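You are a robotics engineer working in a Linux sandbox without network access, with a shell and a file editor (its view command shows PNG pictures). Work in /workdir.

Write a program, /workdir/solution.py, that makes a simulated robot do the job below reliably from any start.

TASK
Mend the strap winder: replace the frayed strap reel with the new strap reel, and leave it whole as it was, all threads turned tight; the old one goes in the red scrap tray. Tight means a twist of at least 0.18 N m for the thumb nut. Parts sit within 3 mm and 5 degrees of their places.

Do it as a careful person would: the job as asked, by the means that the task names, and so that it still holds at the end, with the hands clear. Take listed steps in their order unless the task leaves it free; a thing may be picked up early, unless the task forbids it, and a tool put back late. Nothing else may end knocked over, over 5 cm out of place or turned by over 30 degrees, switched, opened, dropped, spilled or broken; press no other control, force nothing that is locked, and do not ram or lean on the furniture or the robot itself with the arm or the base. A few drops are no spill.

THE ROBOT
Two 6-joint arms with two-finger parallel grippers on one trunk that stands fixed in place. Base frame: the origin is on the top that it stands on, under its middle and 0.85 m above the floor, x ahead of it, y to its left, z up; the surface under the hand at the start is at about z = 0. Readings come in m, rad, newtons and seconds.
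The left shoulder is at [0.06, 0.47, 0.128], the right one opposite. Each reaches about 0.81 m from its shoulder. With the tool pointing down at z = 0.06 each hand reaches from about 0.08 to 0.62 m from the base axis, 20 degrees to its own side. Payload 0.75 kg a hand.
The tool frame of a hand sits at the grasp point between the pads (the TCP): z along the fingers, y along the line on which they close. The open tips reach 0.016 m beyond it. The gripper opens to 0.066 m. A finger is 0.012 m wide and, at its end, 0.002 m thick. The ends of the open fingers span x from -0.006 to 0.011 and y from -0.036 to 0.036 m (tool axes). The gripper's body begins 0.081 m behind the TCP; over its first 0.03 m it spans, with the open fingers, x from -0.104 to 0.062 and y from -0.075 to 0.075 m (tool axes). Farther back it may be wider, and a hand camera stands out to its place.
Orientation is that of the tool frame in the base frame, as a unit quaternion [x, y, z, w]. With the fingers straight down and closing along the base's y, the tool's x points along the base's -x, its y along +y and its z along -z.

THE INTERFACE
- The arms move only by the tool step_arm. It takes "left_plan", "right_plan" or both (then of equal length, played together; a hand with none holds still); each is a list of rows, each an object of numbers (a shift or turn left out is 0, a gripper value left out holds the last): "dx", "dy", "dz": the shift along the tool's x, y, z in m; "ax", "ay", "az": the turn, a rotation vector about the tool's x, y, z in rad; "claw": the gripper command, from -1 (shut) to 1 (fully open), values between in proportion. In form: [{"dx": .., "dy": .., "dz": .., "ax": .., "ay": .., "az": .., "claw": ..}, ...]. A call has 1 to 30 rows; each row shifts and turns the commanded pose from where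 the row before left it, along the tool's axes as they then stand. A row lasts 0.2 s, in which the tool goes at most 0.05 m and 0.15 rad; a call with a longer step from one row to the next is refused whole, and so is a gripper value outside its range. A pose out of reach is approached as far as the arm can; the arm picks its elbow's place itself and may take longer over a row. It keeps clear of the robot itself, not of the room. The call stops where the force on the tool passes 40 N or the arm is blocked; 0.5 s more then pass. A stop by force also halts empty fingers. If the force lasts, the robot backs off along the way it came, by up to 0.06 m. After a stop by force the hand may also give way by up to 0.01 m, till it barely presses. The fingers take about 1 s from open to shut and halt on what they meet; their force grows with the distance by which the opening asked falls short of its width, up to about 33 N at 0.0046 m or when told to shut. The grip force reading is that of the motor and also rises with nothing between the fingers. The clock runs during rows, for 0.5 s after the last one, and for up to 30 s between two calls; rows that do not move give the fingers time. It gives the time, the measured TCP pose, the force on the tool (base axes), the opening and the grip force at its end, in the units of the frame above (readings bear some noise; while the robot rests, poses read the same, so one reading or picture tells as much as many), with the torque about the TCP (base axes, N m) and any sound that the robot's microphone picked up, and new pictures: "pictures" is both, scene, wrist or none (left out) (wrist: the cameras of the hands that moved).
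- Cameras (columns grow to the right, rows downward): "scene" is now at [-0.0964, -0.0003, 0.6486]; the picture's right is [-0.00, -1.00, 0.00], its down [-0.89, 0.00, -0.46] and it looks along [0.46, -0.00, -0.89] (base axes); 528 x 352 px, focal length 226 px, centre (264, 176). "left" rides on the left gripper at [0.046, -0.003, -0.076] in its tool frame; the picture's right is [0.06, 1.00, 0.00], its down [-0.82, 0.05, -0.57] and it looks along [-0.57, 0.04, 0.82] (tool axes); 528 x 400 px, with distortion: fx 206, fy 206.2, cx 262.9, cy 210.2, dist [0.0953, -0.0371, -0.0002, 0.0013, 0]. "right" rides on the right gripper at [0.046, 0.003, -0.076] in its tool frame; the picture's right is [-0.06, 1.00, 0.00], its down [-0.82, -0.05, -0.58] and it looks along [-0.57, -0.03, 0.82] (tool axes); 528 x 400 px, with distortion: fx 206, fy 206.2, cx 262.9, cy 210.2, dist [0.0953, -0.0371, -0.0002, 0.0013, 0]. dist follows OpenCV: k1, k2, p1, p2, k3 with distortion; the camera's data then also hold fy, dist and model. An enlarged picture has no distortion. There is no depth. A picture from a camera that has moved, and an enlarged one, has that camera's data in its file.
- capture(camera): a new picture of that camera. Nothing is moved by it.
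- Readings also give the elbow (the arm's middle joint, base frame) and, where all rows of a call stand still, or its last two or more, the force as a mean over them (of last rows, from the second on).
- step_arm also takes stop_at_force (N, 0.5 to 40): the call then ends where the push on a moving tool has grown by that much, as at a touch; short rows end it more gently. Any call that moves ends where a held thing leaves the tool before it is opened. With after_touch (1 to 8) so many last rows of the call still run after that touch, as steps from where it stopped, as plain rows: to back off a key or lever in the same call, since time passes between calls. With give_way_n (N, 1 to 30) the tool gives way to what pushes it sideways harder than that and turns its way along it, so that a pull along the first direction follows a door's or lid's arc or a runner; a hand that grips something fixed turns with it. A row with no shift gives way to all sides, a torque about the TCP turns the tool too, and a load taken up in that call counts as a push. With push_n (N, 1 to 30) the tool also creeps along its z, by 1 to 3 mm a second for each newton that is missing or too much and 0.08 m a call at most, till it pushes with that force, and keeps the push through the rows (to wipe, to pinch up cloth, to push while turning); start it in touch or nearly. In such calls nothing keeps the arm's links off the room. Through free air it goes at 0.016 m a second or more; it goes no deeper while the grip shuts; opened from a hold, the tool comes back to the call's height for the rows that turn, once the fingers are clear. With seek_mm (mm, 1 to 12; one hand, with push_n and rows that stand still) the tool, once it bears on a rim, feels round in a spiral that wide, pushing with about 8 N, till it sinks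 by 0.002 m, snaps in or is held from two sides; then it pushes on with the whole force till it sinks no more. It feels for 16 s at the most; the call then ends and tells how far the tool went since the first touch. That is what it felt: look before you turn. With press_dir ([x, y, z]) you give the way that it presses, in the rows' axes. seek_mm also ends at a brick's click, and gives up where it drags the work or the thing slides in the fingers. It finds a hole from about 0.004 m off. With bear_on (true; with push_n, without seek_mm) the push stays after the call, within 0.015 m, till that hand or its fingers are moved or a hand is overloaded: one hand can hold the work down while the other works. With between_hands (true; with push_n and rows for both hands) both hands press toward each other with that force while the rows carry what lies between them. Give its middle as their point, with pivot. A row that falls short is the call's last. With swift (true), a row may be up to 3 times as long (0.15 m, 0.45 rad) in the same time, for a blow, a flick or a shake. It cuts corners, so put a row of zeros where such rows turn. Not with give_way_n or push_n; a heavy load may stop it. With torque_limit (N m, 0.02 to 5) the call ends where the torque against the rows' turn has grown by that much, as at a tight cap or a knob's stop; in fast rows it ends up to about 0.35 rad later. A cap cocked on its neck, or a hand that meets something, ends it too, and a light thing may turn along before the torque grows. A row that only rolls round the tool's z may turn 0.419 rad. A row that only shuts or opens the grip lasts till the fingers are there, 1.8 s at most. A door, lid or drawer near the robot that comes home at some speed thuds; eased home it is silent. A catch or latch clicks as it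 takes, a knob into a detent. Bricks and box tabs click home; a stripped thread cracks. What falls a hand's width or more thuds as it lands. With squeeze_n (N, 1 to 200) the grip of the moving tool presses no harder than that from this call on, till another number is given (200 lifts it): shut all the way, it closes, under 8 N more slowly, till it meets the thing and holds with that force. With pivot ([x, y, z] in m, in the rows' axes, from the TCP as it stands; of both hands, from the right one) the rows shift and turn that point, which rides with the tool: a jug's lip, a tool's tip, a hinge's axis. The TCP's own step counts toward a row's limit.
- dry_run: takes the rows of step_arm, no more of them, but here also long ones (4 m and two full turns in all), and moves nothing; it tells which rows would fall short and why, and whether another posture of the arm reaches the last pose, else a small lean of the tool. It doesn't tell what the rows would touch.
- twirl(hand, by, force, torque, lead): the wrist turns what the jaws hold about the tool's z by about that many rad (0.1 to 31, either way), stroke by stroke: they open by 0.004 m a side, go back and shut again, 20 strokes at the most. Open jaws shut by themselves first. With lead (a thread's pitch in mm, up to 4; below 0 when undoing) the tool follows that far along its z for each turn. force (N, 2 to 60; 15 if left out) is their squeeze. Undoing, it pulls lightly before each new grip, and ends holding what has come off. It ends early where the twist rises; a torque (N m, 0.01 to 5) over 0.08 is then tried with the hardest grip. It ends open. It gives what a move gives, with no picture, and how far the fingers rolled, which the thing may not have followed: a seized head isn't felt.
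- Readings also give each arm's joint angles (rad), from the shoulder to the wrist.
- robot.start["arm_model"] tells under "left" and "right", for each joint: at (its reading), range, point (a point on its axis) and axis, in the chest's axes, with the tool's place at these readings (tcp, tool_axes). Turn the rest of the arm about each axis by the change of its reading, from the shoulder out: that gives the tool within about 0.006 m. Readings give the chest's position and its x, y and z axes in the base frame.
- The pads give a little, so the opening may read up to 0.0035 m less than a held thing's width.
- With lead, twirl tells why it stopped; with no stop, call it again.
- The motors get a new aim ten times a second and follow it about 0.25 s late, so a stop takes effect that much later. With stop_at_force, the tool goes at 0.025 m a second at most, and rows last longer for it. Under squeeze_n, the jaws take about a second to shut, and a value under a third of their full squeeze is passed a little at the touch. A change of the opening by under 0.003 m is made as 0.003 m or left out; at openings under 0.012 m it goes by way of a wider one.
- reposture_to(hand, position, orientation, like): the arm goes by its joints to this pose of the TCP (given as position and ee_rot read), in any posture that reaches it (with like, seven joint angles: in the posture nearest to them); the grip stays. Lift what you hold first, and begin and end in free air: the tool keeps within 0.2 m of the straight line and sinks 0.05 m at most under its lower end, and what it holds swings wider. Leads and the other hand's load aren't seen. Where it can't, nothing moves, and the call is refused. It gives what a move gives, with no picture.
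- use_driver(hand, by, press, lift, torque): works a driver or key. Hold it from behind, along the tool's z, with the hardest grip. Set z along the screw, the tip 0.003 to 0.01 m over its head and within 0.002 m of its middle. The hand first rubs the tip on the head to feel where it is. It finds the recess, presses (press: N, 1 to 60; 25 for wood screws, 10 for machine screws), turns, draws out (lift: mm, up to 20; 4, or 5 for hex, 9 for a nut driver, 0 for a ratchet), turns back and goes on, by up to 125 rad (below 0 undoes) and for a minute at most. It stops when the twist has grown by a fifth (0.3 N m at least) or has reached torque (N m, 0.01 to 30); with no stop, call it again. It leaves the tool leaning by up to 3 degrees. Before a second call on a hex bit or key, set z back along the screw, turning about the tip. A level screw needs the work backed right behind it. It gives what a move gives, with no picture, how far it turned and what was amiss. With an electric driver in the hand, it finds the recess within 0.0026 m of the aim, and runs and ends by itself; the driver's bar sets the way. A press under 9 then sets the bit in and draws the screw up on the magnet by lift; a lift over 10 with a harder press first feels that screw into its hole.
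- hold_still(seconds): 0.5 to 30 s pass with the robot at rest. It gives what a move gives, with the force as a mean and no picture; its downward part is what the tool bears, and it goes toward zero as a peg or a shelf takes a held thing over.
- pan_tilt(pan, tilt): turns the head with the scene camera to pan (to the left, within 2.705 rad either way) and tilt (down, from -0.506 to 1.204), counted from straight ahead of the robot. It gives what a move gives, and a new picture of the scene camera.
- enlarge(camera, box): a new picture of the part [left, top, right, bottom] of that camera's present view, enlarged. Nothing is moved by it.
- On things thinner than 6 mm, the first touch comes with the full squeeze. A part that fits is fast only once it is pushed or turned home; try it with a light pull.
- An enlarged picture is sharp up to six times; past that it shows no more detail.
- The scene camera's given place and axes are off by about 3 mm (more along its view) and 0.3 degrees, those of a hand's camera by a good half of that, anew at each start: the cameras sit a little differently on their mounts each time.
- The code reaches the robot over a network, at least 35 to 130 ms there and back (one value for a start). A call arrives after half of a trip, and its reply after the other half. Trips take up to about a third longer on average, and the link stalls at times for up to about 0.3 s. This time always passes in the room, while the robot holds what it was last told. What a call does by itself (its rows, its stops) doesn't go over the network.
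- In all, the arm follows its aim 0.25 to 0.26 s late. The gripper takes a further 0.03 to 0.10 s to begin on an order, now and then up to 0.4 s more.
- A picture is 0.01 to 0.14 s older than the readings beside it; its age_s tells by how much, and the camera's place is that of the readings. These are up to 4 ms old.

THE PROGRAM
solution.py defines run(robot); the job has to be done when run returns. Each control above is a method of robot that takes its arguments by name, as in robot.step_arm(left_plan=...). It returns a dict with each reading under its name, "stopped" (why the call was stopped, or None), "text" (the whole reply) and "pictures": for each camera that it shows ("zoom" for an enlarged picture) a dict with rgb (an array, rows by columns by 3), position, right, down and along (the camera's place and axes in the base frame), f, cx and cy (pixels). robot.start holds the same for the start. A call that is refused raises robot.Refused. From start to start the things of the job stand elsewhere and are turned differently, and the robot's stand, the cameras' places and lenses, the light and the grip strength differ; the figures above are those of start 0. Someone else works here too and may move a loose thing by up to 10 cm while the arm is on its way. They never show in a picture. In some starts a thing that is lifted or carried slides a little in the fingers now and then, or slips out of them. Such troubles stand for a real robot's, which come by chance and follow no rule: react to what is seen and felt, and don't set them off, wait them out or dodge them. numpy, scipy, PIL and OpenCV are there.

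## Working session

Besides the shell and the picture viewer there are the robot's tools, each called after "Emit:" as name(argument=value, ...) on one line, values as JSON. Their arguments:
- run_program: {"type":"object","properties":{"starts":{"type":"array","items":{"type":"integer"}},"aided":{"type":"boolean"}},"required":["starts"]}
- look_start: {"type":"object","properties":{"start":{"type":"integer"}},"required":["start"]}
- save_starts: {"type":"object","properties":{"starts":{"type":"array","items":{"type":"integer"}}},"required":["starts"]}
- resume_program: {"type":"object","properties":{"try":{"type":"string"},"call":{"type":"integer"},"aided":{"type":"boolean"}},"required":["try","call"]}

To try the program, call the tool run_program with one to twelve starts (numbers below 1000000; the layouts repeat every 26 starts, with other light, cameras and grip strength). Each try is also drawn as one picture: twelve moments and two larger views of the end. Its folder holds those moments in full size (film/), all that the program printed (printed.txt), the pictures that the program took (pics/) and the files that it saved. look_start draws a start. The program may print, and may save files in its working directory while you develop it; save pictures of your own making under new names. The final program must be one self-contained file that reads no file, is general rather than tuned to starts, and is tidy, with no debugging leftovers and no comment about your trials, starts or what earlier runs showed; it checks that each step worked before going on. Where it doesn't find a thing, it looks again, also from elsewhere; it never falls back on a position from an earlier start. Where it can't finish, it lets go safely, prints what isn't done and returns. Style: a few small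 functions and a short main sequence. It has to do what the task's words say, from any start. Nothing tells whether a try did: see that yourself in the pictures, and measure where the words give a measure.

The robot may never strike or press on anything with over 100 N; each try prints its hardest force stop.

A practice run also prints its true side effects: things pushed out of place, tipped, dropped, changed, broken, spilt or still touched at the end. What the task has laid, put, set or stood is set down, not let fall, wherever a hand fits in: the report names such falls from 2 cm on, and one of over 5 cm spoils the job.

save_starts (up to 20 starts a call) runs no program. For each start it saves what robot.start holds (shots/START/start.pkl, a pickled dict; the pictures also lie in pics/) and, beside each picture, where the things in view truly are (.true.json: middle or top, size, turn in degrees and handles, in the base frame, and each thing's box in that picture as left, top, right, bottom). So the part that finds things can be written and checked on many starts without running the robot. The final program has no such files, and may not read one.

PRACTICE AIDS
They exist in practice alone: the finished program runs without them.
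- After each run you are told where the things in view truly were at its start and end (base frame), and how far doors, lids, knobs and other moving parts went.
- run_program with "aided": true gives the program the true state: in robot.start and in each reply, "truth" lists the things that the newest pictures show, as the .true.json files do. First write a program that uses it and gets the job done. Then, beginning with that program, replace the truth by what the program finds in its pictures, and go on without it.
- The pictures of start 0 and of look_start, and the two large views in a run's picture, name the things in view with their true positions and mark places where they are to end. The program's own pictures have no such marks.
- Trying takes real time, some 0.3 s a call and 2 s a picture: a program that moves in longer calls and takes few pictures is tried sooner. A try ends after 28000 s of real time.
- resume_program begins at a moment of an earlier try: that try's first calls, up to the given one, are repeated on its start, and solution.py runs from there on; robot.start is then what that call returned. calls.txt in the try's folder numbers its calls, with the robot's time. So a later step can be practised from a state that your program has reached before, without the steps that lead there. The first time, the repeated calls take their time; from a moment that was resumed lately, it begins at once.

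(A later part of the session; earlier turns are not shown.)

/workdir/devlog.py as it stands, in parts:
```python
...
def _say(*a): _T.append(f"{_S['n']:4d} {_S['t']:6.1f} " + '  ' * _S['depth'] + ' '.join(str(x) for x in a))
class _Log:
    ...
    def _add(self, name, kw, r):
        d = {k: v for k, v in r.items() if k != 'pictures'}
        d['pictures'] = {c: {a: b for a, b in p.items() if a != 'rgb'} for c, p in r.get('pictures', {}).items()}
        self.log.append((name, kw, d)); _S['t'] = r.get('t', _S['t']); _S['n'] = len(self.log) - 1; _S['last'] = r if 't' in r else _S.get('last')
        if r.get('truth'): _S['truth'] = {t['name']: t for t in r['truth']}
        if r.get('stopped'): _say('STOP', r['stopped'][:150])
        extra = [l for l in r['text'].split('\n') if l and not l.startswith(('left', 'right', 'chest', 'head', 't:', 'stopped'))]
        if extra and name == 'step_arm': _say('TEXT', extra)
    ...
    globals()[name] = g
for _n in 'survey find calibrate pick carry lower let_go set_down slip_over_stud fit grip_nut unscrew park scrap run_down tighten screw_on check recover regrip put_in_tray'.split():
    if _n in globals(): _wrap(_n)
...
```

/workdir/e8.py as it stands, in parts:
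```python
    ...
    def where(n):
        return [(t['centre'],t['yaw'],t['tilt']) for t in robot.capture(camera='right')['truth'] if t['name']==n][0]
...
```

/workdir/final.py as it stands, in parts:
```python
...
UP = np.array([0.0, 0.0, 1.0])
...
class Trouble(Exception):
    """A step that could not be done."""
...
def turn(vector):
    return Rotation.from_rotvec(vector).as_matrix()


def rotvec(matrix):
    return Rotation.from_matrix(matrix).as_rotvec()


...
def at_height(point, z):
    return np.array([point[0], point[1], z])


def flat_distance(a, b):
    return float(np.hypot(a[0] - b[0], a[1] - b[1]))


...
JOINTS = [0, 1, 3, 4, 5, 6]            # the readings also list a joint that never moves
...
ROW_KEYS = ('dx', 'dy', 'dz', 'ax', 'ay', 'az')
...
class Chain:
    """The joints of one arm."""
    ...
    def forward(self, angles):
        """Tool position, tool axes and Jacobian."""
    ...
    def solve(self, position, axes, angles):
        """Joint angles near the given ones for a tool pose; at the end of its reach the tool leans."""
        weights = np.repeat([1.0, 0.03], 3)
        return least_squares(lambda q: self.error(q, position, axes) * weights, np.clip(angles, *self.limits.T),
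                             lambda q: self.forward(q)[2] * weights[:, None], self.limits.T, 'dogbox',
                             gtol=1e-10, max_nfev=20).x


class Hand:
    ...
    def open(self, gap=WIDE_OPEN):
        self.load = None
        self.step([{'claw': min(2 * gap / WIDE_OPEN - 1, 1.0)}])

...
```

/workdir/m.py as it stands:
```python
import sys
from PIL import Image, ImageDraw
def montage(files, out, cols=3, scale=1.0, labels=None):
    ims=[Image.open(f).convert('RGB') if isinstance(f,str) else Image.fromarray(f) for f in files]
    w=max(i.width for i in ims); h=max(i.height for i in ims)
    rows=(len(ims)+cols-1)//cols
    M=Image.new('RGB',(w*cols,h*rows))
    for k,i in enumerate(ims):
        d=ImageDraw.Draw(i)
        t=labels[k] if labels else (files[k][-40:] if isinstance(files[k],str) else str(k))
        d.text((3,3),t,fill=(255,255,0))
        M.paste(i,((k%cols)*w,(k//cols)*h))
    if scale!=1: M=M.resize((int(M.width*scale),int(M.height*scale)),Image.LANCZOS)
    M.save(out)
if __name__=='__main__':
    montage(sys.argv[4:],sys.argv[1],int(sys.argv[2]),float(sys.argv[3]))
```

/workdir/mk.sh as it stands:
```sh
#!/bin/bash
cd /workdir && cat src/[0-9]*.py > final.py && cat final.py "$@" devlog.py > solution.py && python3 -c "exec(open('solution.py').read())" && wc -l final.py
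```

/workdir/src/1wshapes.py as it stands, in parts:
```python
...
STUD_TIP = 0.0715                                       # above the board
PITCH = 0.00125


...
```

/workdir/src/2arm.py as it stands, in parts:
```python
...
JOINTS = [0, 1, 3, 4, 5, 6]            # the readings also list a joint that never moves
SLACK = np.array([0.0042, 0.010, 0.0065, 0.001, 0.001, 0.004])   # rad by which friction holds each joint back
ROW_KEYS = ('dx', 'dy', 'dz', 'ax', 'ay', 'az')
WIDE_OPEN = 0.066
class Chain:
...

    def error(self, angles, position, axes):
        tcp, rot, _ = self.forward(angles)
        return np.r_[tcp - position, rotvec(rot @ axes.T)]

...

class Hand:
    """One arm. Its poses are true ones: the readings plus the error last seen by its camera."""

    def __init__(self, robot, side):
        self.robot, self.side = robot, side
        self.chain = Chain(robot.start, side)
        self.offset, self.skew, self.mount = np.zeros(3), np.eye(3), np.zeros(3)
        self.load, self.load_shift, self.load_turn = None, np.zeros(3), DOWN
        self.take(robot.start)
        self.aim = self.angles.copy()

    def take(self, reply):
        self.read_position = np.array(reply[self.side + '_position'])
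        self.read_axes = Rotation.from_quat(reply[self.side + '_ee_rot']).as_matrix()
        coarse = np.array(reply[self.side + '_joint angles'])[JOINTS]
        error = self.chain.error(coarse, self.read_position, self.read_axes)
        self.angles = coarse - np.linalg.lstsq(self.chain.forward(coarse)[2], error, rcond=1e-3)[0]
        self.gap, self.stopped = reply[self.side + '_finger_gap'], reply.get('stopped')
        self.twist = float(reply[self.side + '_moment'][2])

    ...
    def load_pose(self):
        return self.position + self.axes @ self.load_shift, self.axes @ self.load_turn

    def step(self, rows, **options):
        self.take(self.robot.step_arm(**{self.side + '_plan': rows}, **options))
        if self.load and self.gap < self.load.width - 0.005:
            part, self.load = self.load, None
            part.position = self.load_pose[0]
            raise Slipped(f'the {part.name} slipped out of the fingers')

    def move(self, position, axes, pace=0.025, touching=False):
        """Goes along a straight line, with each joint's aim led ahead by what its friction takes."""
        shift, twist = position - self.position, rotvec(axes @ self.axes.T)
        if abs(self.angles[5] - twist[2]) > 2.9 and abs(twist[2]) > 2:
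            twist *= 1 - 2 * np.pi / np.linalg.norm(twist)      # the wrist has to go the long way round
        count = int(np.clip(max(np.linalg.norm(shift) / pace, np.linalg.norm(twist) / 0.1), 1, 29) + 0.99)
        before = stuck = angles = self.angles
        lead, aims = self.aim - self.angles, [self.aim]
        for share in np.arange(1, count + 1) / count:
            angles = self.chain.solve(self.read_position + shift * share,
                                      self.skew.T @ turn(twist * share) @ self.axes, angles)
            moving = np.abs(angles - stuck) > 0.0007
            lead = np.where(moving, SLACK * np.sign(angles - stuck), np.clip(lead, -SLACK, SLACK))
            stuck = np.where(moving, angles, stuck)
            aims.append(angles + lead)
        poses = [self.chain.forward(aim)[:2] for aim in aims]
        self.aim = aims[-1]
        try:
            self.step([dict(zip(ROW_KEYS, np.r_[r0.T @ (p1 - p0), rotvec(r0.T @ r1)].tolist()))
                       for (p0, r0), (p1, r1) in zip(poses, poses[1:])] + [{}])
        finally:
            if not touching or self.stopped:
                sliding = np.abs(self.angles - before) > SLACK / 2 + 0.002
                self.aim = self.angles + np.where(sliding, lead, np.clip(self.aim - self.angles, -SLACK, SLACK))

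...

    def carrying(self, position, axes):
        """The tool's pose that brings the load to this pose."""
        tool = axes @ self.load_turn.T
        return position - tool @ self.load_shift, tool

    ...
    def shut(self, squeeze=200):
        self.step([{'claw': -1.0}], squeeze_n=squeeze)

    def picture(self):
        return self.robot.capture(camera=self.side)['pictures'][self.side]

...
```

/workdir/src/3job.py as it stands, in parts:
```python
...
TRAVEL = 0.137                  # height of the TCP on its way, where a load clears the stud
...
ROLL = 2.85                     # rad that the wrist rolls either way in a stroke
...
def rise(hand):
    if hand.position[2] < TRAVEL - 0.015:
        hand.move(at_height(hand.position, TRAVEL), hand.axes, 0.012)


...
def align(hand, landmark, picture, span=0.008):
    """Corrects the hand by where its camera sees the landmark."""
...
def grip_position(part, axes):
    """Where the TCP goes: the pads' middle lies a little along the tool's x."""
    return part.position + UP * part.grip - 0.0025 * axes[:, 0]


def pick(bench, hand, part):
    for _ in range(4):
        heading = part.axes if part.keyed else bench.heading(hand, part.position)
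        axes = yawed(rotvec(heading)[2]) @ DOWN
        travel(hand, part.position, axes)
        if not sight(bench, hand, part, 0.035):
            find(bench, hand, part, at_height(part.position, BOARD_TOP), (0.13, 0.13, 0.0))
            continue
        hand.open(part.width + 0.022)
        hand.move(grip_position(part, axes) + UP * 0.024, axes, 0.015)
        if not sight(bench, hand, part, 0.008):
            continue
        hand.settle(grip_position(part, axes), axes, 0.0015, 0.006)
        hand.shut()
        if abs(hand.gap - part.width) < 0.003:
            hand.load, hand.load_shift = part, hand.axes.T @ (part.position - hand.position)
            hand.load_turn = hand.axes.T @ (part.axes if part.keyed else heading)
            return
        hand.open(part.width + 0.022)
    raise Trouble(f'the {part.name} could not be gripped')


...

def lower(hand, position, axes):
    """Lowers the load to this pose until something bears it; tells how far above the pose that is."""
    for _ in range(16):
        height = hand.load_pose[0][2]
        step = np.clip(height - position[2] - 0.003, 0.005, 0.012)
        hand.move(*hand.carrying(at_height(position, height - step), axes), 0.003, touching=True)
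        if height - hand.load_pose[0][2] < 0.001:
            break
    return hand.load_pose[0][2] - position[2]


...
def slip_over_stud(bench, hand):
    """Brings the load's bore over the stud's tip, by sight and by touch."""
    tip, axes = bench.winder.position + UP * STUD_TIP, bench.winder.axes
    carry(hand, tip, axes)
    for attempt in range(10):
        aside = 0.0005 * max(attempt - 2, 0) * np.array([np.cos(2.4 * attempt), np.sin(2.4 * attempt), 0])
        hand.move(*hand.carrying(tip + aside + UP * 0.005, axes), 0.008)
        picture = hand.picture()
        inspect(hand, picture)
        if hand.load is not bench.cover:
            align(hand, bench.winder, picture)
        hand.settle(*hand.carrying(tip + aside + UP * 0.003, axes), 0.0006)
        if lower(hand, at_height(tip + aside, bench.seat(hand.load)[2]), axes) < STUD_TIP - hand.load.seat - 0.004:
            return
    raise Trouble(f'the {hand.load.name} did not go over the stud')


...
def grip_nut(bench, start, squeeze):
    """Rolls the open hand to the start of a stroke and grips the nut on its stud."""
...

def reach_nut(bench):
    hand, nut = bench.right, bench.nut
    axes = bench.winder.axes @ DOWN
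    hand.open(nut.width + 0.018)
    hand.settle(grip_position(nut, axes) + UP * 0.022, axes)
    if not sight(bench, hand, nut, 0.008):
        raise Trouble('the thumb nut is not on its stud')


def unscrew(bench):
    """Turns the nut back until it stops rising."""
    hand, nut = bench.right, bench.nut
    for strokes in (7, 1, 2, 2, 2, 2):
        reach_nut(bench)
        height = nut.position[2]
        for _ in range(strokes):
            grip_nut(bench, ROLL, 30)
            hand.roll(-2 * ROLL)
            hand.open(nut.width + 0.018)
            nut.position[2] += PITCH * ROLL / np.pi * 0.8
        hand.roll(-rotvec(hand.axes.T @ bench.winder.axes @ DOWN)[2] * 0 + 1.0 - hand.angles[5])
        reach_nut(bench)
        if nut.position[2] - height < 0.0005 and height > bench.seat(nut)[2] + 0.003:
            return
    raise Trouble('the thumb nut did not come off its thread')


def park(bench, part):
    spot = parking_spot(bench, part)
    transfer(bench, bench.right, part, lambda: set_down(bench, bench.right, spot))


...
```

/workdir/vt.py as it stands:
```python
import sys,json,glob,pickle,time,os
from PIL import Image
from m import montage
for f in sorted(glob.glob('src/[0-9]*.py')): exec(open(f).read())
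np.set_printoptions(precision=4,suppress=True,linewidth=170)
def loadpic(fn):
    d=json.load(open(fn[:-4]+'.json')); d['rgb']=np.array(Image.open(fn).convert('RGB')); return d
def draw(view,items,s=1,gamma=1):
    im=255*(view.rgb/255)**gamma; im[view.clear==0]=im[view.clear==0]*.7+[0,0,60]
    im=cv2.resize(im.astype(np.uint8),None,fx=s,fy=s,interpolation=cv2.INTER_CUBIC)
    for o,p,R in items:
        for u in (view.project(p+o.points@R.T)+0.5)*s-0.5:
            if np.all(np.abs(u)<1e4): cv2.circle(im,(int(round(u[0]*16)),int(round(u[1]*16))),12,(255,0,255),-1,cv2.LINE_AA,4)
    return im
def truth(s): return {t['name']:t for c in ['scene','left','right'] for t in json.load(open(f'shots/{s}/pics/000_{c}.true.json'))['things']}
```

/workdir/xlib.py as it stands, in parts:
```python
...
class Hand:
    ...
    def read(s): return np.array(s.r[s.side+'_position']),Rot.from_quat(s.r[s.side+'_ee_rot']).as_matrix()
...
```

Emit:
run_program(starts=[16])

```text
start 16: the program ran to its end; ended at 70 s after 66 calls; force stops 0; side effects: none; picture: runs/014_start16/film.png
truly, at the start (base frame, m): new strap reel middle [0.36, -0.204, 0.027], turned -36.0 degrees; winder cover middle [0.363, -0.03, 0.056], turned -90.0 degrees; thumb nut middle [0.363, -0.011, 0.076], turned -90.0 degrees; red scrap tray top [0.395, 0.17, 0.013], turned -90.0 degrees; stain spray trigger middle [0.503, 0.153, 0.183], turned to -0.0 degrees (shut 0.0, open 18.0); scrap tray middle [0.395, 0.17, 0.02], turned -90.0 degrees; winder case middle [0.363, -0.03, 0.045], turned -90.0 degrees; stain spray middle [0.535, 0.158, 0.118], turned -170.0 degrees; winder board middle [0.333, -0.03, 0.012], turned -90.0 degrees; rechargeable battery middle [0.498, -0.16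, 0.025], turned -90.0 degrees; rechargeable battery middle [0.498, -0.22, 0.025], turned -90.0 degrees; rechargeable battery middle [0.51, -0.19, 0.025], turned -90.0 degrees; rechargeable battery middle [0.51, -0.13, 0.025], turned -90.0 degrees; grater drum middle [0.38, -0.43, 0.135], turned to 0.0 degrees (shut 0.0, open 360.0); soap flaker crank middle [0.293, -0.43, 0.098], turned to 0.0 degrees (shut 0.0, open 360.0); sprayer pump handle middle [0.63, 0.02, 0.241], slid to 0.0 (shut 0.0, open 0.09)
truly, at the end (base frame, m): new strap reel middle [0.36, -0.204, 0.027], turned -36.0 degrees; winder cover middle [0.363, -0.03, 0.056], turned -90.0 degrees; thumb nut middle [0.363, -0.011, 0.076], turned -90.0 degrees; red scrap tray top [0.395, 0.17, 0.013], turned -90.0 degrees; winder case middle [0.363, -0.03, 0.045], turned -90.0 degrees; winder board middle [0.333, -0.03, 0.012], turned -90.0 degrees; rechargeable battery middle [0.51, -0.13, 0.025], turned -90.0 degrees; stain spray trigger middle [0.503, 0.153, 0.183], turned to -0.0 degrees (shut 0.0, open 18.0); scrap tray middle [0.395, 0.17, 0.02], turned -90.0 degrees; rechargeable battery middle [0.498, -0.16, 0.025], turned -90.0 degrees; stain spray middle [0.535, 0.158, 0.118], turned -170.0 degrees; rechargeable battery middle [0.51, -0.19, 0.025], turned -90.0 degrees; pressure sprayer middle [0.63, 0.013, 0.105], turned 90.0 degrees; rechargeable battery middle [0.498, -0.22, 0.025], turned -90.0 degrees; sprayer trigger button middle [0.63, -0.038, 0.21], slid to -0.0 (shut 0.0, open 0.004); sprayer pump handle middle [0.63, 0.02, 0.241], slid to 0.0 (shut 0.0, open 0.09)
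truly, parts that move: stain spray trigger turns from 0 (shut) to 18 (open) degrees: -0 at the start, -0 to -0 on the way, -0 at the end; grater drum turns from 0 (shut) to 360 (open) degrees: 0 at the start, 0 to 0 on the way, 0 at the end; soap flaker crank turns from 0 (shut) to 360 (open) degrees: 0 at the start, 0 to 0 on the way, 0 at the end; sprayer pump handle slides from 0 (shut) to 90 (open) mm: 0 at the start, 0 to 0 on the way, 0 at the end; flake drawer slides from 0 (shut) to 80 (open) mm: 0 at the start, 0 to 0 on the way, 0 at the end; sprayer trigger button slides from 0 (shut) to 4 (open) mm: -0 at the start, -0 to -0 on the way, -0 at the end
```

```bash
cd /workdir && cat runs/014*/out.txt | sed 's/  */ /g'
```

```text
rest 5.9 [0.1 0.2 0.1] [ 0. 1.8 -3.7 0. 1.9 0.1] [-4.9, -6.9, -1.8] [0.02, -0.04, 0.04]
rest 7.0 [0.1 0.3 0.1] [ 0.1 2.4 -4.9 0. 2.4 0.2] [-3.3, -5.2, -1.8] [0.02, -0.06, 0.05]
rest 8.0 [0. 0.4 0.2] [ 0.4 2.7 -5.8 0. 3. 0.4] [-4.5, -5.6, -1.5] [0.04, -0.03, 0.01]
rest 9.1 [0. 0.5 0.2] [ 0.5 3.4 -7. 0. 3.6 0.5] [-3.0, -5.7, -1.9] [0.01, -0.04, 0.05]
down20 10.4 [ 0.9 1. -30.3] [ 0.2 8.4 85.9 -1.6 -81. 2. ] [5.3, 7.5, 1.7] [0.04, 0.04, 0.05]
down20 11.5 [ 0.8 1. -30.3] [ 0.4 8.1 86.6 -1.7 -81.3 0.2] [5.5, 7.1, 0.9] [0.01, 0.04, 0.03]
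down20 12.5 [ 0.7 1. -30.2] [ 0.5 7.7 86.9 -1.7 -81.3 0.3] [4.5, 7.2, 0.8] [-0.01, 0.07, 0.07]
down20 13.6 [ 0.6 1. -30. ] [ 0.7 7.4 86.8 -1.6 -80.9 0.5] [5.1, 6.0, 1.5] [0.01, 0.06, 0.03]
down5 14.3 [ 0.1 -0.1 -5.1] [ -0.2 -1.3 19.5 -0. -18.2 -0.2] [4.8, 7.1, 0.9] [-0.01, 0.05, 0.05]
down5 15.4 [-0.2 0.1 -5.8] [ 0.4 -1.4 22. 0. -20.6 0.4] [5.4, 6.7, 1.2] [-0.04, 0.02, 0.03]
down5 16.4 [-0.3 0. -5.6] [ 0.4 -2.3 22.9 0. -20.6 0.5] [5.1, 7.3, 0.1] [-0.04, 0.07, 0.03]
down5 17.5 [-0.4 0. -5.5] [ 0.6 -2.6 23.2 0. -20.6 0.6] [5.4, 6.9, 1.0] [-0.02, 0.01, 0.04]
down5 18.3 [-0.2 0. -5.3] [ 0.3 -1.2 19.8 0. -18.7 0.3] [5.3, 7.3, 0.5] [0.01, 0.03, 0.06]
down5 19.3 [-0.3 0. -5.3] [ 0.4 -1.5 20.4 0. -18.9 0.5] [4.4, 6.8, 0.4] [-0.05, 0.01, 0.02]
down5 20.4 [-0.4 -0.1 -5.2] [ 0.5 -2.3 21.7 0. -19.3 0.5] [5.1, 7.4, 0.4] [0.01, 0.06, 0.03]
down5 21.4 [-0.5 -0.1 -5. ] [ 0.6 -2.7 21.6 0. -18.9 0.7] [3.8, 6.2, -0.3] [0.02, 0.04, 0.04]
up10 22.4 [-0.9 -1.4 8.5] [ -0. -0.4 -27.5 0. 35.1 -0.1] [-1.1, -1.9, -1.8] [0.06, 0.02, 0.05]
up10 23.4 [-0.9 -1.3 9.4] [ 0.3 -3.2 -25.4 -0.5 33. 0.2] [-0.6, -1.2, -2.0] [0.08, 0.01, 0.01]
up10 24.5 [-0.9 -1.2 9.7] [ 0.4 -2.6 -27.5 -0.5 34.5 0.3] [-1.7, -1.7, -1.5] [0.04, -0.02, 0.0]
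up10 25.5 [-1.1 -0.8 9.8] [ 0.7 -3.2 -26.6 0.6 32.6 0.7] [-0.4, -0.5, -2.3] [0.02, -0.06, 0.02]
up10 26.5 [-0.1 -0.4 12.4] [ 0.2 -5.4 -31.4 -1.1 31.3 0.1] [-2.8, -3.5, -2.2] [0.03, -0.02, 0.0]
up10 27.5 [-0.1 -0.3 12.7] [ 0.3 -4.7 -33.7 -1.1 32.9 0.2] [-2.0, -3.2, -1.4] [0.05, 0.0, 0.07]
up10 28.6 [ 0. 0.1 13.1] [ 0.5 -1.9 -40.4 -1.1 36.7 0.4] [-1.6, -2.5, -1.5] [0.09, -0.03, 0.06]
up10 29.6 [ 0. 0.2 13.3] [ 0.6 -1.2 -42.3 -1.1 37.9 0.5] [-2.1, -2.1, -1.5] [0.02, 0.02, 0.05]
up10 30.6 [ 0.2 0. 16.7] [ -0.5 -3.2 -50.2 0.5 41.7 -0.5] [-4.2, -6.5, -2.1] [0.02, -0.04, 0.05]
up10 31.6 [ 0.2 0.1 16.8] [ -0.4 -2.5 -51.8 0.5 42.7 -0.4] [-3.7, -6.1, -1.8] [0.05, 0.0, 0.04]
up10 32.7 [ 0.2 0.2 16.8] [ -0.3 -1.8 -53. 0.5 43.2 -0.3] [-4.4, -6.5, -0.6] [0.06, 0.0, 0.03]
up10 33.8 [ 0.2 0.3 16.9] [ -0.2 -1.1 -54.7 0.5 44.2 -0.2] [-3.1, -5.1, -1.4] [0.03, -0.01, 0.03]
x3 34.5 [-0.6 0.6 -3.3] [ 1.9 0.6 10.1 -1.1 -8.9 3.8] [3.4, 4.4, 2.4] [-0.04, 0.07, 0.02]
x3 35.6 [-1.2 1. -3.7] [ 2.6 1.8 9. 0.6 -8.1 2.7] [2.3, 4.9, 1.3] [-0.07, 0.05, 0.02]
x3 36.6 [-1.3 1. -3.8] [ 2.8 1.4 10.3 0.6 -8.9 2.8] [3.6, 4.4, 1.3] [-0.05, 0.03, 0.07]
x3 37.7 [-1.4 1. -3.8] [ 2.9 1. 11. 0.6 -9.2 3. ] [3.1, 3.9, 1.7] [-0.07, 0.04, 0.03]
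x3 38.4 [-2.3 0. -6.1] [ 4.2 1.2 18.4 -2. -9. 6. ] [5.5, 7.9, 2.4] [-0.02, 0.0, 0.01]
x3 39.5 [-2.5 0.2 -6. ] [ 4.7 1.6 17.2 -2. -8.3 6.5] [3.7, 7.1, 0.6] [-0.03, 0.04, 0.0]
x3 40.5 [-2.6 0.2 -5.9] [ 4.9 1.3 17.5 -2. -8.2 6.7] [3.8, 6.4, 0.4] [0.01, 0.02, 0.05]
x3 41.6 [-2.8 0.2 -5.8] [ 5.2 0.6 18.4 -2. -8.5 7. ] [4.2, 5.5, 0.7] [-0.02, 0.02, 0.05]
x-3 42.5 [-0.2 -0.9 0.4] [-1.2 -4.3 6.6 1.7 -1.2 -1. ] [-1.9, -2.8, -1.4] [0.04, 0.0, -0.01]
x-3 43.5 [-0.2 -0.8 0.7] [-0.5 -5. 6.9 -0. -1.9 -0.5] [-2.1, -2.5, -1.1] [0.04, -0.03, 0.0]
x-3 44.6 [-0.2 -0.7 1. ] [-0.4 -4.2 4.4 -0. -0.2 -0.4] [-1.9, -3.3, -0.8] [0.02, -0.01, -0.02]
x-3 45.6 [-0.2 -0.6 1.3] [-0.3 -3.4 1.9 -0. 1.5 -0.3] [-0.7, -2.3, -2.0] [0.06, -0.02, 0.03]
x-3 46.6 [0.5 0.7 6.1] [ -0.4 -1.5 -17.8 1. 10.4 -0.3] [-3.5, -5.5, -1.6] [0.04, -0.01, -0.03]
x-3 47.6 [0.6 0.7 6.2] [ -0.6 -1. -19. 1. 11.1 -0.5] [-3.5, -6.0, -1.8] [0.02, 0.01, -0.04]
x-3 48.7 [0.7 0.8 6.3] [ -0.6 0.1 -21.4 1. 12.4 -0.5] [-4.7, -5.4, -1.6] [0.05, 0.0, -0.01]
x-3 49.7 [0.8 0.8 6.4] [ -0.8 0.6 -22.7 1. 13.2 -0.7] [-2.6, -4.6, -0.6] [0.06, -0.03, 0.01]
x-3 50.5 [2.4 1.1 2. ] [ -2.3 14.9 -34.4 -0.6 16.8 -4.4] [-4.5, -6.3, -2.2] [0.01, -0.05, -0.04]
x-3 51.5 [2.7 1.3 1.8] [ -2.6 17.3 -38.3 -0.6 18.2 -4.7] [-5.4, -5.9, -1.8] [0.07, -0.04, -0.03]
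x-3 52.6 [2.8 1.3 1.9] [ -2.7 17.8 -39.7 -0.6 19.1 -4.9] [-4.7, -6.3, -1.0] [0.02, -0.04, -0.03]
x-3 53.7 [2.9 1.2 2. ] [ -2.8 13.4 -31.7 -1.2 12.8 -5. ] [-4.4, -6.2, -1.7] [0.05, 0.01, -0.07]
ay 54.5 [ 0.5 -0.5 0.3] [ -1.9 12.6 -24.5 1.7 20.2 -3.6] [-4.8, -7.6, -2.3] [0.02, -0.07, -0.06]
ay 55.5 [ 0.6 -0.5 0.3] [ -2.4 10.3 -20.2 2.8 16.6 -4. ] [-2.8, -5.5, -0.3] [-0.01, -0.05, -0.07]
ay 56.5 [ 0.7 -0.4 0.3] [ -1.9 9.6 -19. 1.1 14.9 -1.7] [-2.2, -4.4, -0.8] [0.01, -0.04, -0.04]
ay 57.6 [ 0.8 -0.4 0.3] [ -2. 10.1 -19.8 1.1 15.3 -1.9] [-3.4, -3.6, -0.8] [0.0, 0.0, -0.07]
ay- 58.4 [ 1. 1.4 -0.9] [-0.7 3. -2.6 1.6 -6.5 -0.4] [2.1, 3.7, 1.6] [-0.05, 0.01, -0.04]
ay- 59.4 [ 1.1 1.4 -1.1] [-0.9 3.2 -2.3 1.6 -7. -0.6] [3.0, 3.1, 2.3] [-0.04, 0.0, -0.05]
ay- 60.5 [ 1.1 1.3 -1.2] [-0.6 5.1 -5.6 0.5 -4. -0.5] [2.0, 2.9, 1.0] [-0.03, 0.0, -0.04]
ay- 61.5 [ 1.1 1.2 -1.4] [-0.7 4.2 -3.1 0.5 -5.5 -0.6] [1.0, 2.2, 2.2] [-0.09, 0.02, -0.01]
claw 62.5 [ 0.3 0. -0.1] [-0.5 1.2 -2. -0. 0.7 -0.5] [0.1, 0.3, 0.5] [0.02, 0.01, -0.03]
claw 63.5 [ 0.3 -0.1 -0.1] [-0.5 0.5 -0.7 -0. 0.1 -0.6] [-2.0, -1.2, -0.1] [-0.01, 0.02, 0.01]
claw 64.6 [ 0.3 -0.1 -0.1] [-0.5 0.5 -0.7 -0. 0.1 -0.6] [-1.1, -0.4, 0.2] [0.03, -0.01, -0.01]
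claw 65.6 [ 0.3 -0.1 -0.2] [-0.5 0.4 -0.1 -0. -0.3 -0.6] [-0.5, -1.1, -1.0] [0.06, 0.02, 0.01]
claw 66.6 [ 0.2 -0.5 -0.8] [-0.2 -5.3 12.7 -1.7 -8.5 -0.4] [1.7, 2.7, 1.2] [0.03, 0.01, -0.01]
claw 67.6 [ 0.2 -0.6 -0.9] [ 0.1 -3.4 9.4 -2.8 -5.5 -0.3] [2.6, 2.4, 0.4] [0.02, 0.05, -0.02]
claw 68.7 [ 0.2 -0.7 -1. ] [ 0. -4.2 11.3 -2.8 -6.5 -0.4] [1.2, 2.1, 1.0] [0.02, 0.04, -0.02]
claw 69.7 [ 0.2 -0.7 -1.1] [ 0. -4.3 11.8 -2.8 -6.9 -0.4] [1.3, 2.3, 0.4] [-0.01, 0.04, 0.0]
```

```bash
cd /workdir && cat > t15.py <<'EOF'
exec(open('vt.py').read())
run=glob.glob(f'runs/{sys.argv[1]}*')[0]; lo,hi=int(sys.argv[2]),int(sys.argv[3])
L=pickle.load(open(run+'/log.pkl','rb'))[0]; st=L[0][2]
C=Chain(st,'right'); C.limits[2,0]=.03
A=lambda d:np.array(d['right_joint angles'])[JOINTS]
q=A(st); p,R=C.forward(q)[:2]; a=q.copy(); q0=q.copy()
np.set_printoptions(precision=0)
for i,(n,kw,d) in enumerate(L):
    if 'right_plan' not in kw: continue
    for r in kw['right_plan']:
        p=p+R@[r.get(k,0) for k in ROW_KEYS[:3]]; R=R@turn([r.get(k,0) for k in ROW_KEYS[3:]])
    b=A(d); q=C.solve(p,R,b)
    kind='claw' if 'claw' in kw['right_plan'][0] else 'roll' if 'dx' not in kw['right_plan'][0] and 'az' in kw['right_plan'][0] else 'move'
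    if lo<=i<hi: print(i,kind,'el %.3f'%b[2],'cmd',(q-q0)[:5]*1000,'moved',(b-a)[:5]*1000,'lead',(q-b)[:5]*1000,'dp',(p-d['right_position'])*1000,np.array(d['right_ft_force']))
    a=b; q0=q
EOF
python3 t15.py 014 0 70 | sed 's/  */ /g;s/\. / /g'; python3 t15.py 013 55 104 | sed 's/  */ /g;s/\. / /g'
```

```text
2 move el 0.635 cmd [ 108 642 -729 2 71.] moved [ 101 653 -753 2 89.] lead [ 7 -11 24 0 -18.] dp [-3 2 -2.] [-4 -7 -2.]
3 move el 0.634 cmd [ 0 -0 0 -0 -0.] moved [ 0 0 -1 0 0.] lead [ 7 -11 25 0 -18.] dp [-3 2 -2.] [-5 -7 -2.]
7 move el 0.723 cmd [ 0 -13 90 -0 -78.] moved [ 0 7 89 -2 -84.] lead [ 7 -30 26 2 -11.] dp [-4 0 9.] [5 8 2.]
11 move el 0.740 cmd [ 0 -1 19 -0 -18.] moved [ 2 0 17 0 -16.] lead [ 5 -32 28 2 -13.] dp [-4 0 8.] [5 7 1.]
15 move el 0.763 cmd [ 0 -1 18 -0 -17.] moved [ 0 -2 23 0 -21.] lead [ 5 -30 23 2 -10.] dp [-3 0 9.] [5 7 0.]
19 move el 0.740 cmd [ -0 2 -37 0 35.] moved [ 0 -4 -23 0 34.] lead [ 5 -24 9 2 -8.] dp [-2 2 10.] [-1 -2 -2.]
23 move el 0.700 cmd [ -0 5 -42 0 37.] moved [ 2 -3 -40 -2 36.] lead [ 3 -17 7 4 -7.] dp [-2 2 7.] [-3 -4 -2.]
27 move el 0.646 cmd [ -0 8 -48 0 40.] moved [ 0 -4 -54 0 44.] lead [ 3 -5 13 4 -11.] dp [-2 1 -1.] [-4 -6 -2.]
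31 move el 0.651 cmd [ 5 -12 21 0 -10.] moved [ 2 4 5 0 -9.] lead [ 5 -20 29 4 -12.] dp [-5 0 2.] [3 4 2.]
35 move el 0.672 cmd [ 5 -11 20 0 -9.] moved [ 5 0 21 0 -9.] lead [ 5 -31 29 4 -12.] dp [-4 -0 9.] [6 8 2.]
39 move el 0.675 cmd [ -5 11 -20 -0 9.] moved [ 0 -2 3 0 2.] lead [ 0 -18 5 4 -5.] dp [-1 1 8.] [-2 -3 -1.]
43 move el 0.654 cmd [ -5 12 -21 -0 10.] moved [ 0 -2 -21 0 11.] lead [-4 -5 5 4 -6.] dp [ 2 -0 1.] [-4 -6 -2.]
47 move el 0.625 cmd [ -5 12 -23 -0 10.] moved [ -2 13 -29 0 14.] lead [-7 -5 11 4 -9.] dp [ 2 -2 -1.] [-4 -6 -2.]
51 move el 0.599 cmd [ -3 8 -16 8 13.] moved [ -3 12 -26 2 19.] lead [ -7 -9 21 11 -16.] dp [ 1 -1 -2.] [-5 -8 -2.]
55 move el 0.597 cmd [ 3 -8 16 -8 -13.] moved [ 0 2 -2 0 -9.] lead [ -4 -19 39 2 -19.] dp [-0 -3 -1.] [2 4 2.]
59 claw el 0.600 cmd [-0 0 -0 0 0.] moved [ 0 0 3 -2 -2.] lead [ -4 -19 36 4 -17.] dp [-1 -2 -0.] [0 0 0.]
63 claw el 0.602 cmd [-0 0 -0 0 0.] moved [ 0 1 2 -1 -1.] lead [ -4 -20 34 5 -16.] dp [-1 -2 1.] [2 3 1.]
55 roll el 0.897 cmd [-0 2 -3 1 3.] moved [ 0 0 -2 0 -2.] lead [ -5 -10 12 3 -8.] dp [ 1 -1 2.] [-2 -3 -1.]
56 claw el 0.897 cmd [ 0 0 -0 0 0.] moved [-2 0 0 0 -2.] lead [ -3 -10 12 3 -6.] dp [ 1 -2 2.] [ 0 0 -0.]
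57 move el 0.796 cmd [ -5 22 -103 -2 83.] moved [ -2 17 -101 -2 87.] lead [ -7 -4 10 3 -10.] dp [ 3 -1 -1.] [-4 -5 -0.]
58 move el 0.801 cmd [ -0 -21 21 3 -9.] moved [-3 0 5 5 -8.] lead [ -4 -25 26 1 -11.] dp [ 0 -3 6.] [3 6 2.]
59 move el 0.810 cmd [ 8 -2 4 -7 3.] moved [ 2 0 9 -10 1.] lead [ 2 -27 21 4 -9.] dp [-4 -0 9.] [5 8 1.]
60 move el 0.805 cmd [ 3 -4 -15 5 -4.] moved [ 1 0 -5 5 0.] lead [ 5 -30 12 5 -13.] dp [-3 2 13.] [ 2 3 -1.]
62 claw el 0.805 cmd [ 0 0 -0 0 0.] moved [ 0 -5 0 0 -7.] lead [ 5 -25 12 5 -6.] dp [-3 1 11.] [3 4 1.]
63 move el 0.805 cmd [ 2 20 -9 -5 2.] moved [ 2 0 0 -2 -1.] lead [ 4 -5 2 2 -2.] dp [-2 2 2.] [-3 -5 -2.]
65 roll el 0.791 cmd [-0 -2 3 -0 -3.] moved [ 2 2 -14 -3 8.] lead [ 2 -9 19 5 -13.] dp [-3 1 -1.] [-0 -1 -0.]
66 move el 0.913 cmd [ 2 -36 119 3 -85.] moved [ 0 -19 122 3 -92.] lead [ 5 -26 17 4 -6.] dp [-4 1 9.] [4 6 0.]
67 claw el 0.918 cmd [ 0 0 -0 0 0.] moved [ 2 -2 5 0 -4.] lead [ 3 -24 12 4 -2.] dp [-3 0 9.] [4 6 1.]
68 roll el 0.915 cmd [ 0 -0 0 -0 -0.] moved [ 5 -2 -3 -2 9.] lead [ -2 -22 15 6 -11.] dp [-1 0 7.] [ 2 0 -2.]
69 claw el 0.915 cmd [-0 0 -0 0 0.] moved [ 0 0 0 -1 -5.] lead [ -2 -22 15 7 -6.] dp [-1 -1 7.] [4 5 0.]
70 roll el 0.920 cmd [-0 2 -3 1 3.] moved [-2 -2 5 3 -4.] lead [ -0 -19 7 5 1.] dp [-1 -1 8.] [ 2 4 -1.]
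71 claw el 0.920 cmd [-0 0 -0 0 0.] moved [ 0 0 0 -2 7.] lead [ -0 -19 7 7 -6.] dp [-0 1 8.] [ 1 0 -1.]
72 move el 0.798 cmd [ -11 40 -126 3 98.] moved [ -7 21 -122 7 96.] lead [-5 1 3 2 -5.] dp [ 2 -1 -1.] [-5 -7 -2.]
73 move el 0.799 cmd [-2 5 14 -6 -5.] moved [ 0 6 1 -7 -5.] lead [-7 -0 16 3 -4.] dp [ 1 -3 -5.] [1 2 2.]
75 move el 0.723 cmd [ -0 7 -93 0 75.] moved [ 0 8 -76 0 72.] lead [-7 -1 -1 4 -1.] dp [ 3 -1 1.] [-4 -7 -2.]
76 move el 0.723 cmd [ 11 -32 29 4 -4.] moved [2 0 0 0 7.] lead [ 2 -33 27 7 -12.] dp [-4 -0 10.] [5 8 1.]
78 claw el 0.724 cmd [ 0 -0 0 -0 -0.] moved [0 0 1 2 1.] lead [ 2 -33 26 5 -13.] dp [-3 -0 10.] [4 6 1.]
79 move el 0.796 cmd [ -8 -10 79 -1 -72.] moved [ 0 -8 72 0 -66.] lead [ -6 -36 33 4 -19.] dp [ 1 -3 9.] [5 7 1.]
81 move el 0.892 cmd [ -1 25 73 -0 -80.] moved [ -2 -2 96 0 -96.] lead [-5 -8 10 4 -3.] dp [ 1 -2 1.] [-1 -1 -1.]
82 move el 0.873 cmd [ -0 4 -31 -1 14.] moved [ 0 -2 -19 -2 16.] lead [-5 -2 -2 5 -5.] dp [3 0 2.] [-3 -4 -1.]
83 claw el 0.864 cmd [-0 0 -0 0 0.] moved [ 0 2 -9 0 3.] lead [-5 -4 7 5 -8.] dp [ 2 -1 -0.] [-1 -1 0.]
84 move el 0.735 cmd [ -0 7 -150 -1 139.] moved [ 0 -5 -129 2 124.] lead [ -5 8 -14 2 6.] dp [ 3 -0 -1.] [-5 -7 -2.]
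85 move el 1.325 cmd [ 411 -358 600 -25 -250.] moved [ 409 -336 590 -35 -248.] lead [ -3 -14 -4 13 4.] dp [-1 -0 8.] [1 5 1.]
87 move el 1.463 cmd [ -17 86 146 35 -214.] moved [ -13 67 138 32 -209.] lead [-7 4 5 15 -1.] dp [-0 -1 -3.] [0 1 2.]
88 move el 1.482 cmd [ 11 15 18 1 -30.] moved [ -1 14 19 1 -32.] lead [ 5 5 4 16 1.] dp [-5 -1 -4.] [-0 2 1.]
89 move el 1.494 cmd [ 0 15 15 1 -30.] moved [ 1 15 12 0 -27.] lead [ 4 5 7 16 -2.] dp [-5 -1 -4.] [0 1 2.]
90 move el 1.504 cmd [ 0 15 12 1 -27.] moved [ 0 16 10 0 -27.] lead [ 5 4 9 17 -2.] dp [-6 -1 -4.] [ 0 -0 2.]
91 move el 1.510 cmd [ 0 6 4 0 -10.] moved [ 0 5 6 0 -10.] lead [ 5 5 7 17 -2.] dp [-6 -1 -4.] [0 1 1.]
92 move el 1.515 cmd [ 0 5 4 0 -9.] moved [ 0 4 5 0 -9.] lead [ 5 6 6 18 -2.] dp [-5 -1 -5.] [-0 -0 7.]
93 move el 1.515 cmd [ 0 5 3 0 -8.] moved [0 0 0 0 0.] lead [ 5 11 9 18 -10.] dp [-6 -2 -8.] [ 1 -1 12.]
94 move el 1.515 cmd [-1 -7 -7 -1 10.] moved [0 0 0 0 0.] lead [ 4 4 3 17 -0.] dp [-4 -1 -3.] [0 0 4.]
95 claw el 1.515 cmd [ 0 -0 0 -0 -0.] moved [0 0 0 0 2.] lead [ 4 4 3 17 -2.] dp [-4 -0 -3.] [-1 -1 2.]
96 move el 1.321 cmd [ -4 -140 -212 -7 322.] moved [ 2 -117 -194 -1 316.] lead [ -2 -19 -15 10 4.] dp [-0 3 14.] [-0 -1 -2.]
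97 move el 0.733 cmd [-399 356 -577 9 253.] moved [-396 337 -588 14 255.] lead [-5 1 -4 5 2.] dp [ 1 -0 0.] [-5 -6 -2.]
99 claw el 0.721 cmd [ 0 0 -0 -0 0.] moved [ -2 8 -12 0 1.] lead [-3 -7 8 5 1.] dp [ 0 -2 1.] [2 3 2.]
100 move el 0.857 cmd [ 12 0 145 -14 -130.] moved [ 7 0 136 -13 -124.] lead [ 2 -7 17 4 -5.] dp [-3 -1 -1.] [2 2 1.]
102 move el 0.939 cmd [-13 -14 80 5 -84.] moved [ -3 0 82 6 -85.] lead [ -8 -21 15 3 -5.] dp [ 2 -2 7.] [4 6 2.]
103 claw el 0.941 cmd [ 0 0 -0 -0 0.] moved [ 0 -1 2 1 3.] lead [ -8 -20 13 2 -8.] dp [ 3 -2 7.] [-1 0 -0.]
```

```bash
cd /workdir && python3 - <<'EOF'
s=open('src/2arm.py').read()
s=s.replace('''SLACK = np.array([0.0042, 0.010, 0.0065, 0.001, 0.001, 0.004])   # rad by which friction holds each joint back
''','''SLACK = np.array([0.0042, 0.010, 0.007, 0.0015, 0.002, 0.004])   # rad by which friction holds each joint back
LEAST = np.array([0.002, 0.010, 0.004, 0.0, 0.0, 0.0])           # smaller steps are left to the wrist
''')
a=s.index('    def error(self'); b=s.index('class Hand:')
s=s[:a]+'''    def solve(self, position, axes, angles, still):
        """Joint angles near the given ones for a tool pose, and its miss; where it must, the tool leans."""
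        weights = np.repeat([1.0, 0.03], 3)

        def errors(q):
            tcp, rot, _ = self.forward(q)
            return np.r_[np.r_[tcp - position, rotvec(rot @ axes.T)] * weights, 30 * still * (q - angles)]

        fit = least_squares(errors, np.clip(angles, *self.limits.T),
                            lambda q: np.vstack([self.forward(q)[2] * weights[:, None], 30 * np.diag(still)]),
                            self.limits.T, 'dogbox', gtol=1e-10, max_nfev=20)
        return fit.x, np.linalg.norm(fit.fun)

    def path(self, angles, shift, twist, count, still=np.zeros(6)):
        """Joint angles along a straight move, without the joints that it hardly needs."""
        tcp, rot, _ = self.forward(angles)
        path = [angles]
        for share in np.arange(1, count + 1) / count:
            reached, miss = self.solve(tcp + shift * share, turn(twist * share) @ rot, path[-1], still)
            if miss > 0.006:
                raise Trouble('a place is out of reach')
            path.append(reached)
        idle = np.abs(np.array(path) - angles).max(0) < LEAST
        return self.path(angles, shift, twist, count, 1.0 * idle) if idle.any() and not still.any() else path[1:]


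'''+s[b:]
s=s.replace('''        coarse = np.array(reply[self.side + '_joint angles'])[JOINTS]
        error = self.chain.error(coarse, self.read_position, self.read_axes)
        self.angles = coarse - np.linalg.lstsq(self.chain.forward(coarse)[2], error, rcond=1e-3)[0]
''','''        self.angles = np.array(reply[self.side + '_joint angles'])[JOINTS]
''')
a=s.index('    def move(self'); b=s.index('    def carrying(')
s=s[:a]+'''    def move(self, position, axes, pace=0.025):
        """Goes along a straight line, with each joint's aim led ahead by what its friction takes."""
        shift, twist = position - self.position, rotvec(axes @ self.axes.T)
        roll = twist @ self.chain.forward(self.angles)[2][3:, 5]
        if abs(roll) > 2 and abs(self.angles[5] + roll) > 2.9:
            twist *= 1 - 2 * np.pi / np.linalg.norm(twist)      # the wrist has to go the long way round
        count = int(np.clip(max(np.linalg.norm(shift) / pace, np.linalg.norm(twist) / 0.1), 1, 29) + 0.99)
        before = stuck = self.angles
        lead, aims = self.aim - before, [self.aim]
        for angles in self.chain.path(before, shift, self.skew.T @ twist, count):
            moving = np.abs(angles - stuck) > 0.0007
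            lead = np.where(moving, SLACK * np.sign(angles - stuck), np.clip(lead, -SLACK, SLACK))
            stuck = np.where(moving, angles, stuck)
            aims.append(angles + lead)
        poses = [self.chain.forward(aim)[:2] for aim in aims]
        try:
            self.step([dict(zip(ROW_KEYS, np.r_[r0.T @ (p1 - p0), rotvec(r0.T @ r1)].tolist()))
                       for (p0, r0), (p1, r1) in zip(poses, poses[1:])] + [{}])
        finally:
            self.planned = aims[-1]
            sliding = np.abs(self.angles - before) > SLACK / 2 + 0.002
            self.aim = self.angles + np.where(sliding, lead, np.clip(aims[-1] - self.angles, -SLACK, SLACK))
        if self.stopped:
            raise Trouble(f'the {self.side} hand met something on its way')

    def push(self, position, axes):
        """Goes down slowly; tells whether something held it up. The next move takes the pressure off."""
        height = self.position[2]
        self.move(position, axes, 0.003)
        if self.position[2] - position[2] > 0.002:
            self.aim = self.planned
        return height - self.position[2] < 0.0008

    def settle(self, position, axes, within=0.001, pace=0.012):
        """Moves, and corrects until the tool is there."""
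        for _ in range(5):
            self.move(position, axes, pace)
            if flat_distance(self.position, position) < within and abs(self.position[2] - position[2]) < 0.0025:
                break
        return np.linalg.norm(self.position - position) < 0.005

'''+s[b:]
s=s.replace("self.aim = self.angles.copy()","self.aim = self.planned = self.angles.copy()")
open('src/2arm.py','w').write(s)

s=open('src/3job.py').read()
s=s.replace('''    if hand.position[2] < TRAVEL - 0.015:
        hand.move(at_height(hand.position, TRAVEL), hand.axes, 0.012)
''','''    position, axes = at_height(hand.position, TRAVEL), hand.axes
    for _ in range(3):
        if hand.position[2] < TRAVEL - 0.006:
            hand.move(position, axes, 0.012)
''')
s=s.replace('''        hand.settle(grip_position(part, axes), axes, 0.0015, 0.006)
        hand.shut()
''','''        if not hand.settle(grip_position(part, axes), axes, 0.0015, 0.006):
            continue
        hand.shut()
''')
s=s.replace('''        step = np.clip(height - position[2] - 0.003, 0.005, 0.012)
        hand.move(*hand.carrying(at_height(position, height - step), axes), 0.003, touching=True)
        if height - hand.load_pose[0][2] < 0.001:
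            break
''','''        step = np.clip(height - position[2] - 0.003, 0.004, 0.012)
        if hand.push(*hand.carrying(at_height(position, height - step), axes)):
            break
''')
s=s.replace("tip + aside + UP * 0.005, axes), 0.008)","tip + aside + UP * 0.008, axes), 0.008)").replace("tip + aside + UP * 0.003, axes), 0.0006)","tip + aside + UP * 0.004, axes), 0.0005, 0.004)")
s=s.replace('''        if lower(hand, at_height(tip + aside, bench.seat(hand.load)[2]), axes) < STUD_TIP - hand.load.seat - 0.004:
''','''        if lower(hand, tip + aside - UP * 0.006, axes, 4) < 0.002:
''')
s=s.replace("def lower(hand, position, axes):","def lower(hand, position, axes, steps=16):").replace("    for _ in range(16):\n        height","    for _ in range(steps):\n        height")
s=s.replace('''            pick(bench, hand, part)
            return put()''','''            if hand.load is not part:
                pick(bench, hand, part)
            return put()''')
a=s.index('def reach_nut('); b=s.index('def park(')
s=s[:a]+'''def stroke(bench, way, squeeze, **options):
    """One stroke of the wrist, +1 tightening and -1 undoing; the nut is followed along its thread."""
    hand, nut = bench.right, bench.nut
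    grip_nut(bench, -way * ROLL, squeeze)
    start = hand.angles[5]
    hand.roll(2 * way * ROLL, **options)
    stopped = hand.stopped
    hand.open(nut.width + 0.018)
    seat = bench.seat(nut)[2]
    nut.position[2] = np.clip(nut.position[2] - PITCH * (hand.angles[5] - start) / (2 * np.pi), seat, seat + THREAD)
    return stopped


def take_off_nut(bench):
    """Turns the nut back until a light pull takes it off the stud without the winder."""
    hand, nut = bench.right, bench.nut
    hand.open(nut.width + 0.018)
    for strokes in (7, 2, 2, 2):
        for _ in range(strokes):
            stroke(bench, -1, 200)
        pick(bench, hand, nut)
        position, axes = hand.position, hand.axes
        for lift in (0.006, 0.012):
            hand.move(position + UP * lift, axes, 0.003)
        if align(hand, bench.winder, hand.picture()) and hand.load_pose[0][2] > bench.seat(nut)[2] + THREAD + 0.003:
            return
        hand.move(hand.position - UP * 0.006, axes, 0.003)
        hand.open(nut.width + 0.018)
    raise Trouble('the thumb nut did not come off its thread')


def screw_on(bench):
    hand, nut = bench.right, bench.nut
    hand.load = None
    nut.position = bench.seat(nut) + UP * THREAD
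    hand.roll(ROLL - hand.angles[5], torque_limit=0.12)
    hand.move(hand.position, hand.axes)
    hand.open(nut.width + 0.018)
    for _ in range(9):
        if stroke(bench, 1, 8, torque_limit=0.12):
            break
        _say('truth',[t for t in bench.robot.capture(camera='right').get('truth',[]) if 'nut' in t['name']])
    _say('truth',[t for t in bench.robot.capture(camera='right').get('truth',[]) if 'nut' in t['name']])
    grip_nut(bench, 0.0, 200)
    for _ in range(40):
        hand.roll(0.025)
    _say('truth',[t for t in bench.robot.capture(camera='right').get('truth',[]) if 'nut' in t['name']])
    hand.open()
    rise(hand)


'''+s[b:]
s=s.replace("    unscrew(bench)\n","    take_off_nut(bench)\n")
s+="    screw_on(bench)\n"
open('src/3job.py','w').write(s)
s=open('src/1wshapes.py').read()
s=s.replace("PITCH = 0.00125\n","PITCH, THREAD = 0.00125, 0.007                          # the nut's rise in one turn, and in all\n")
open('src/1wshapes.py','w').write(s)
s=open('devlog.py').read()
s=s.replace("'stopped'))]","'stopped', 'stops so far'))]").replace("grip_nut unscrew","grip_nut take_off_nut")
open('devlog.py','w').write(s)
EOF
./mk.sh
```

```text
835 final.py
```

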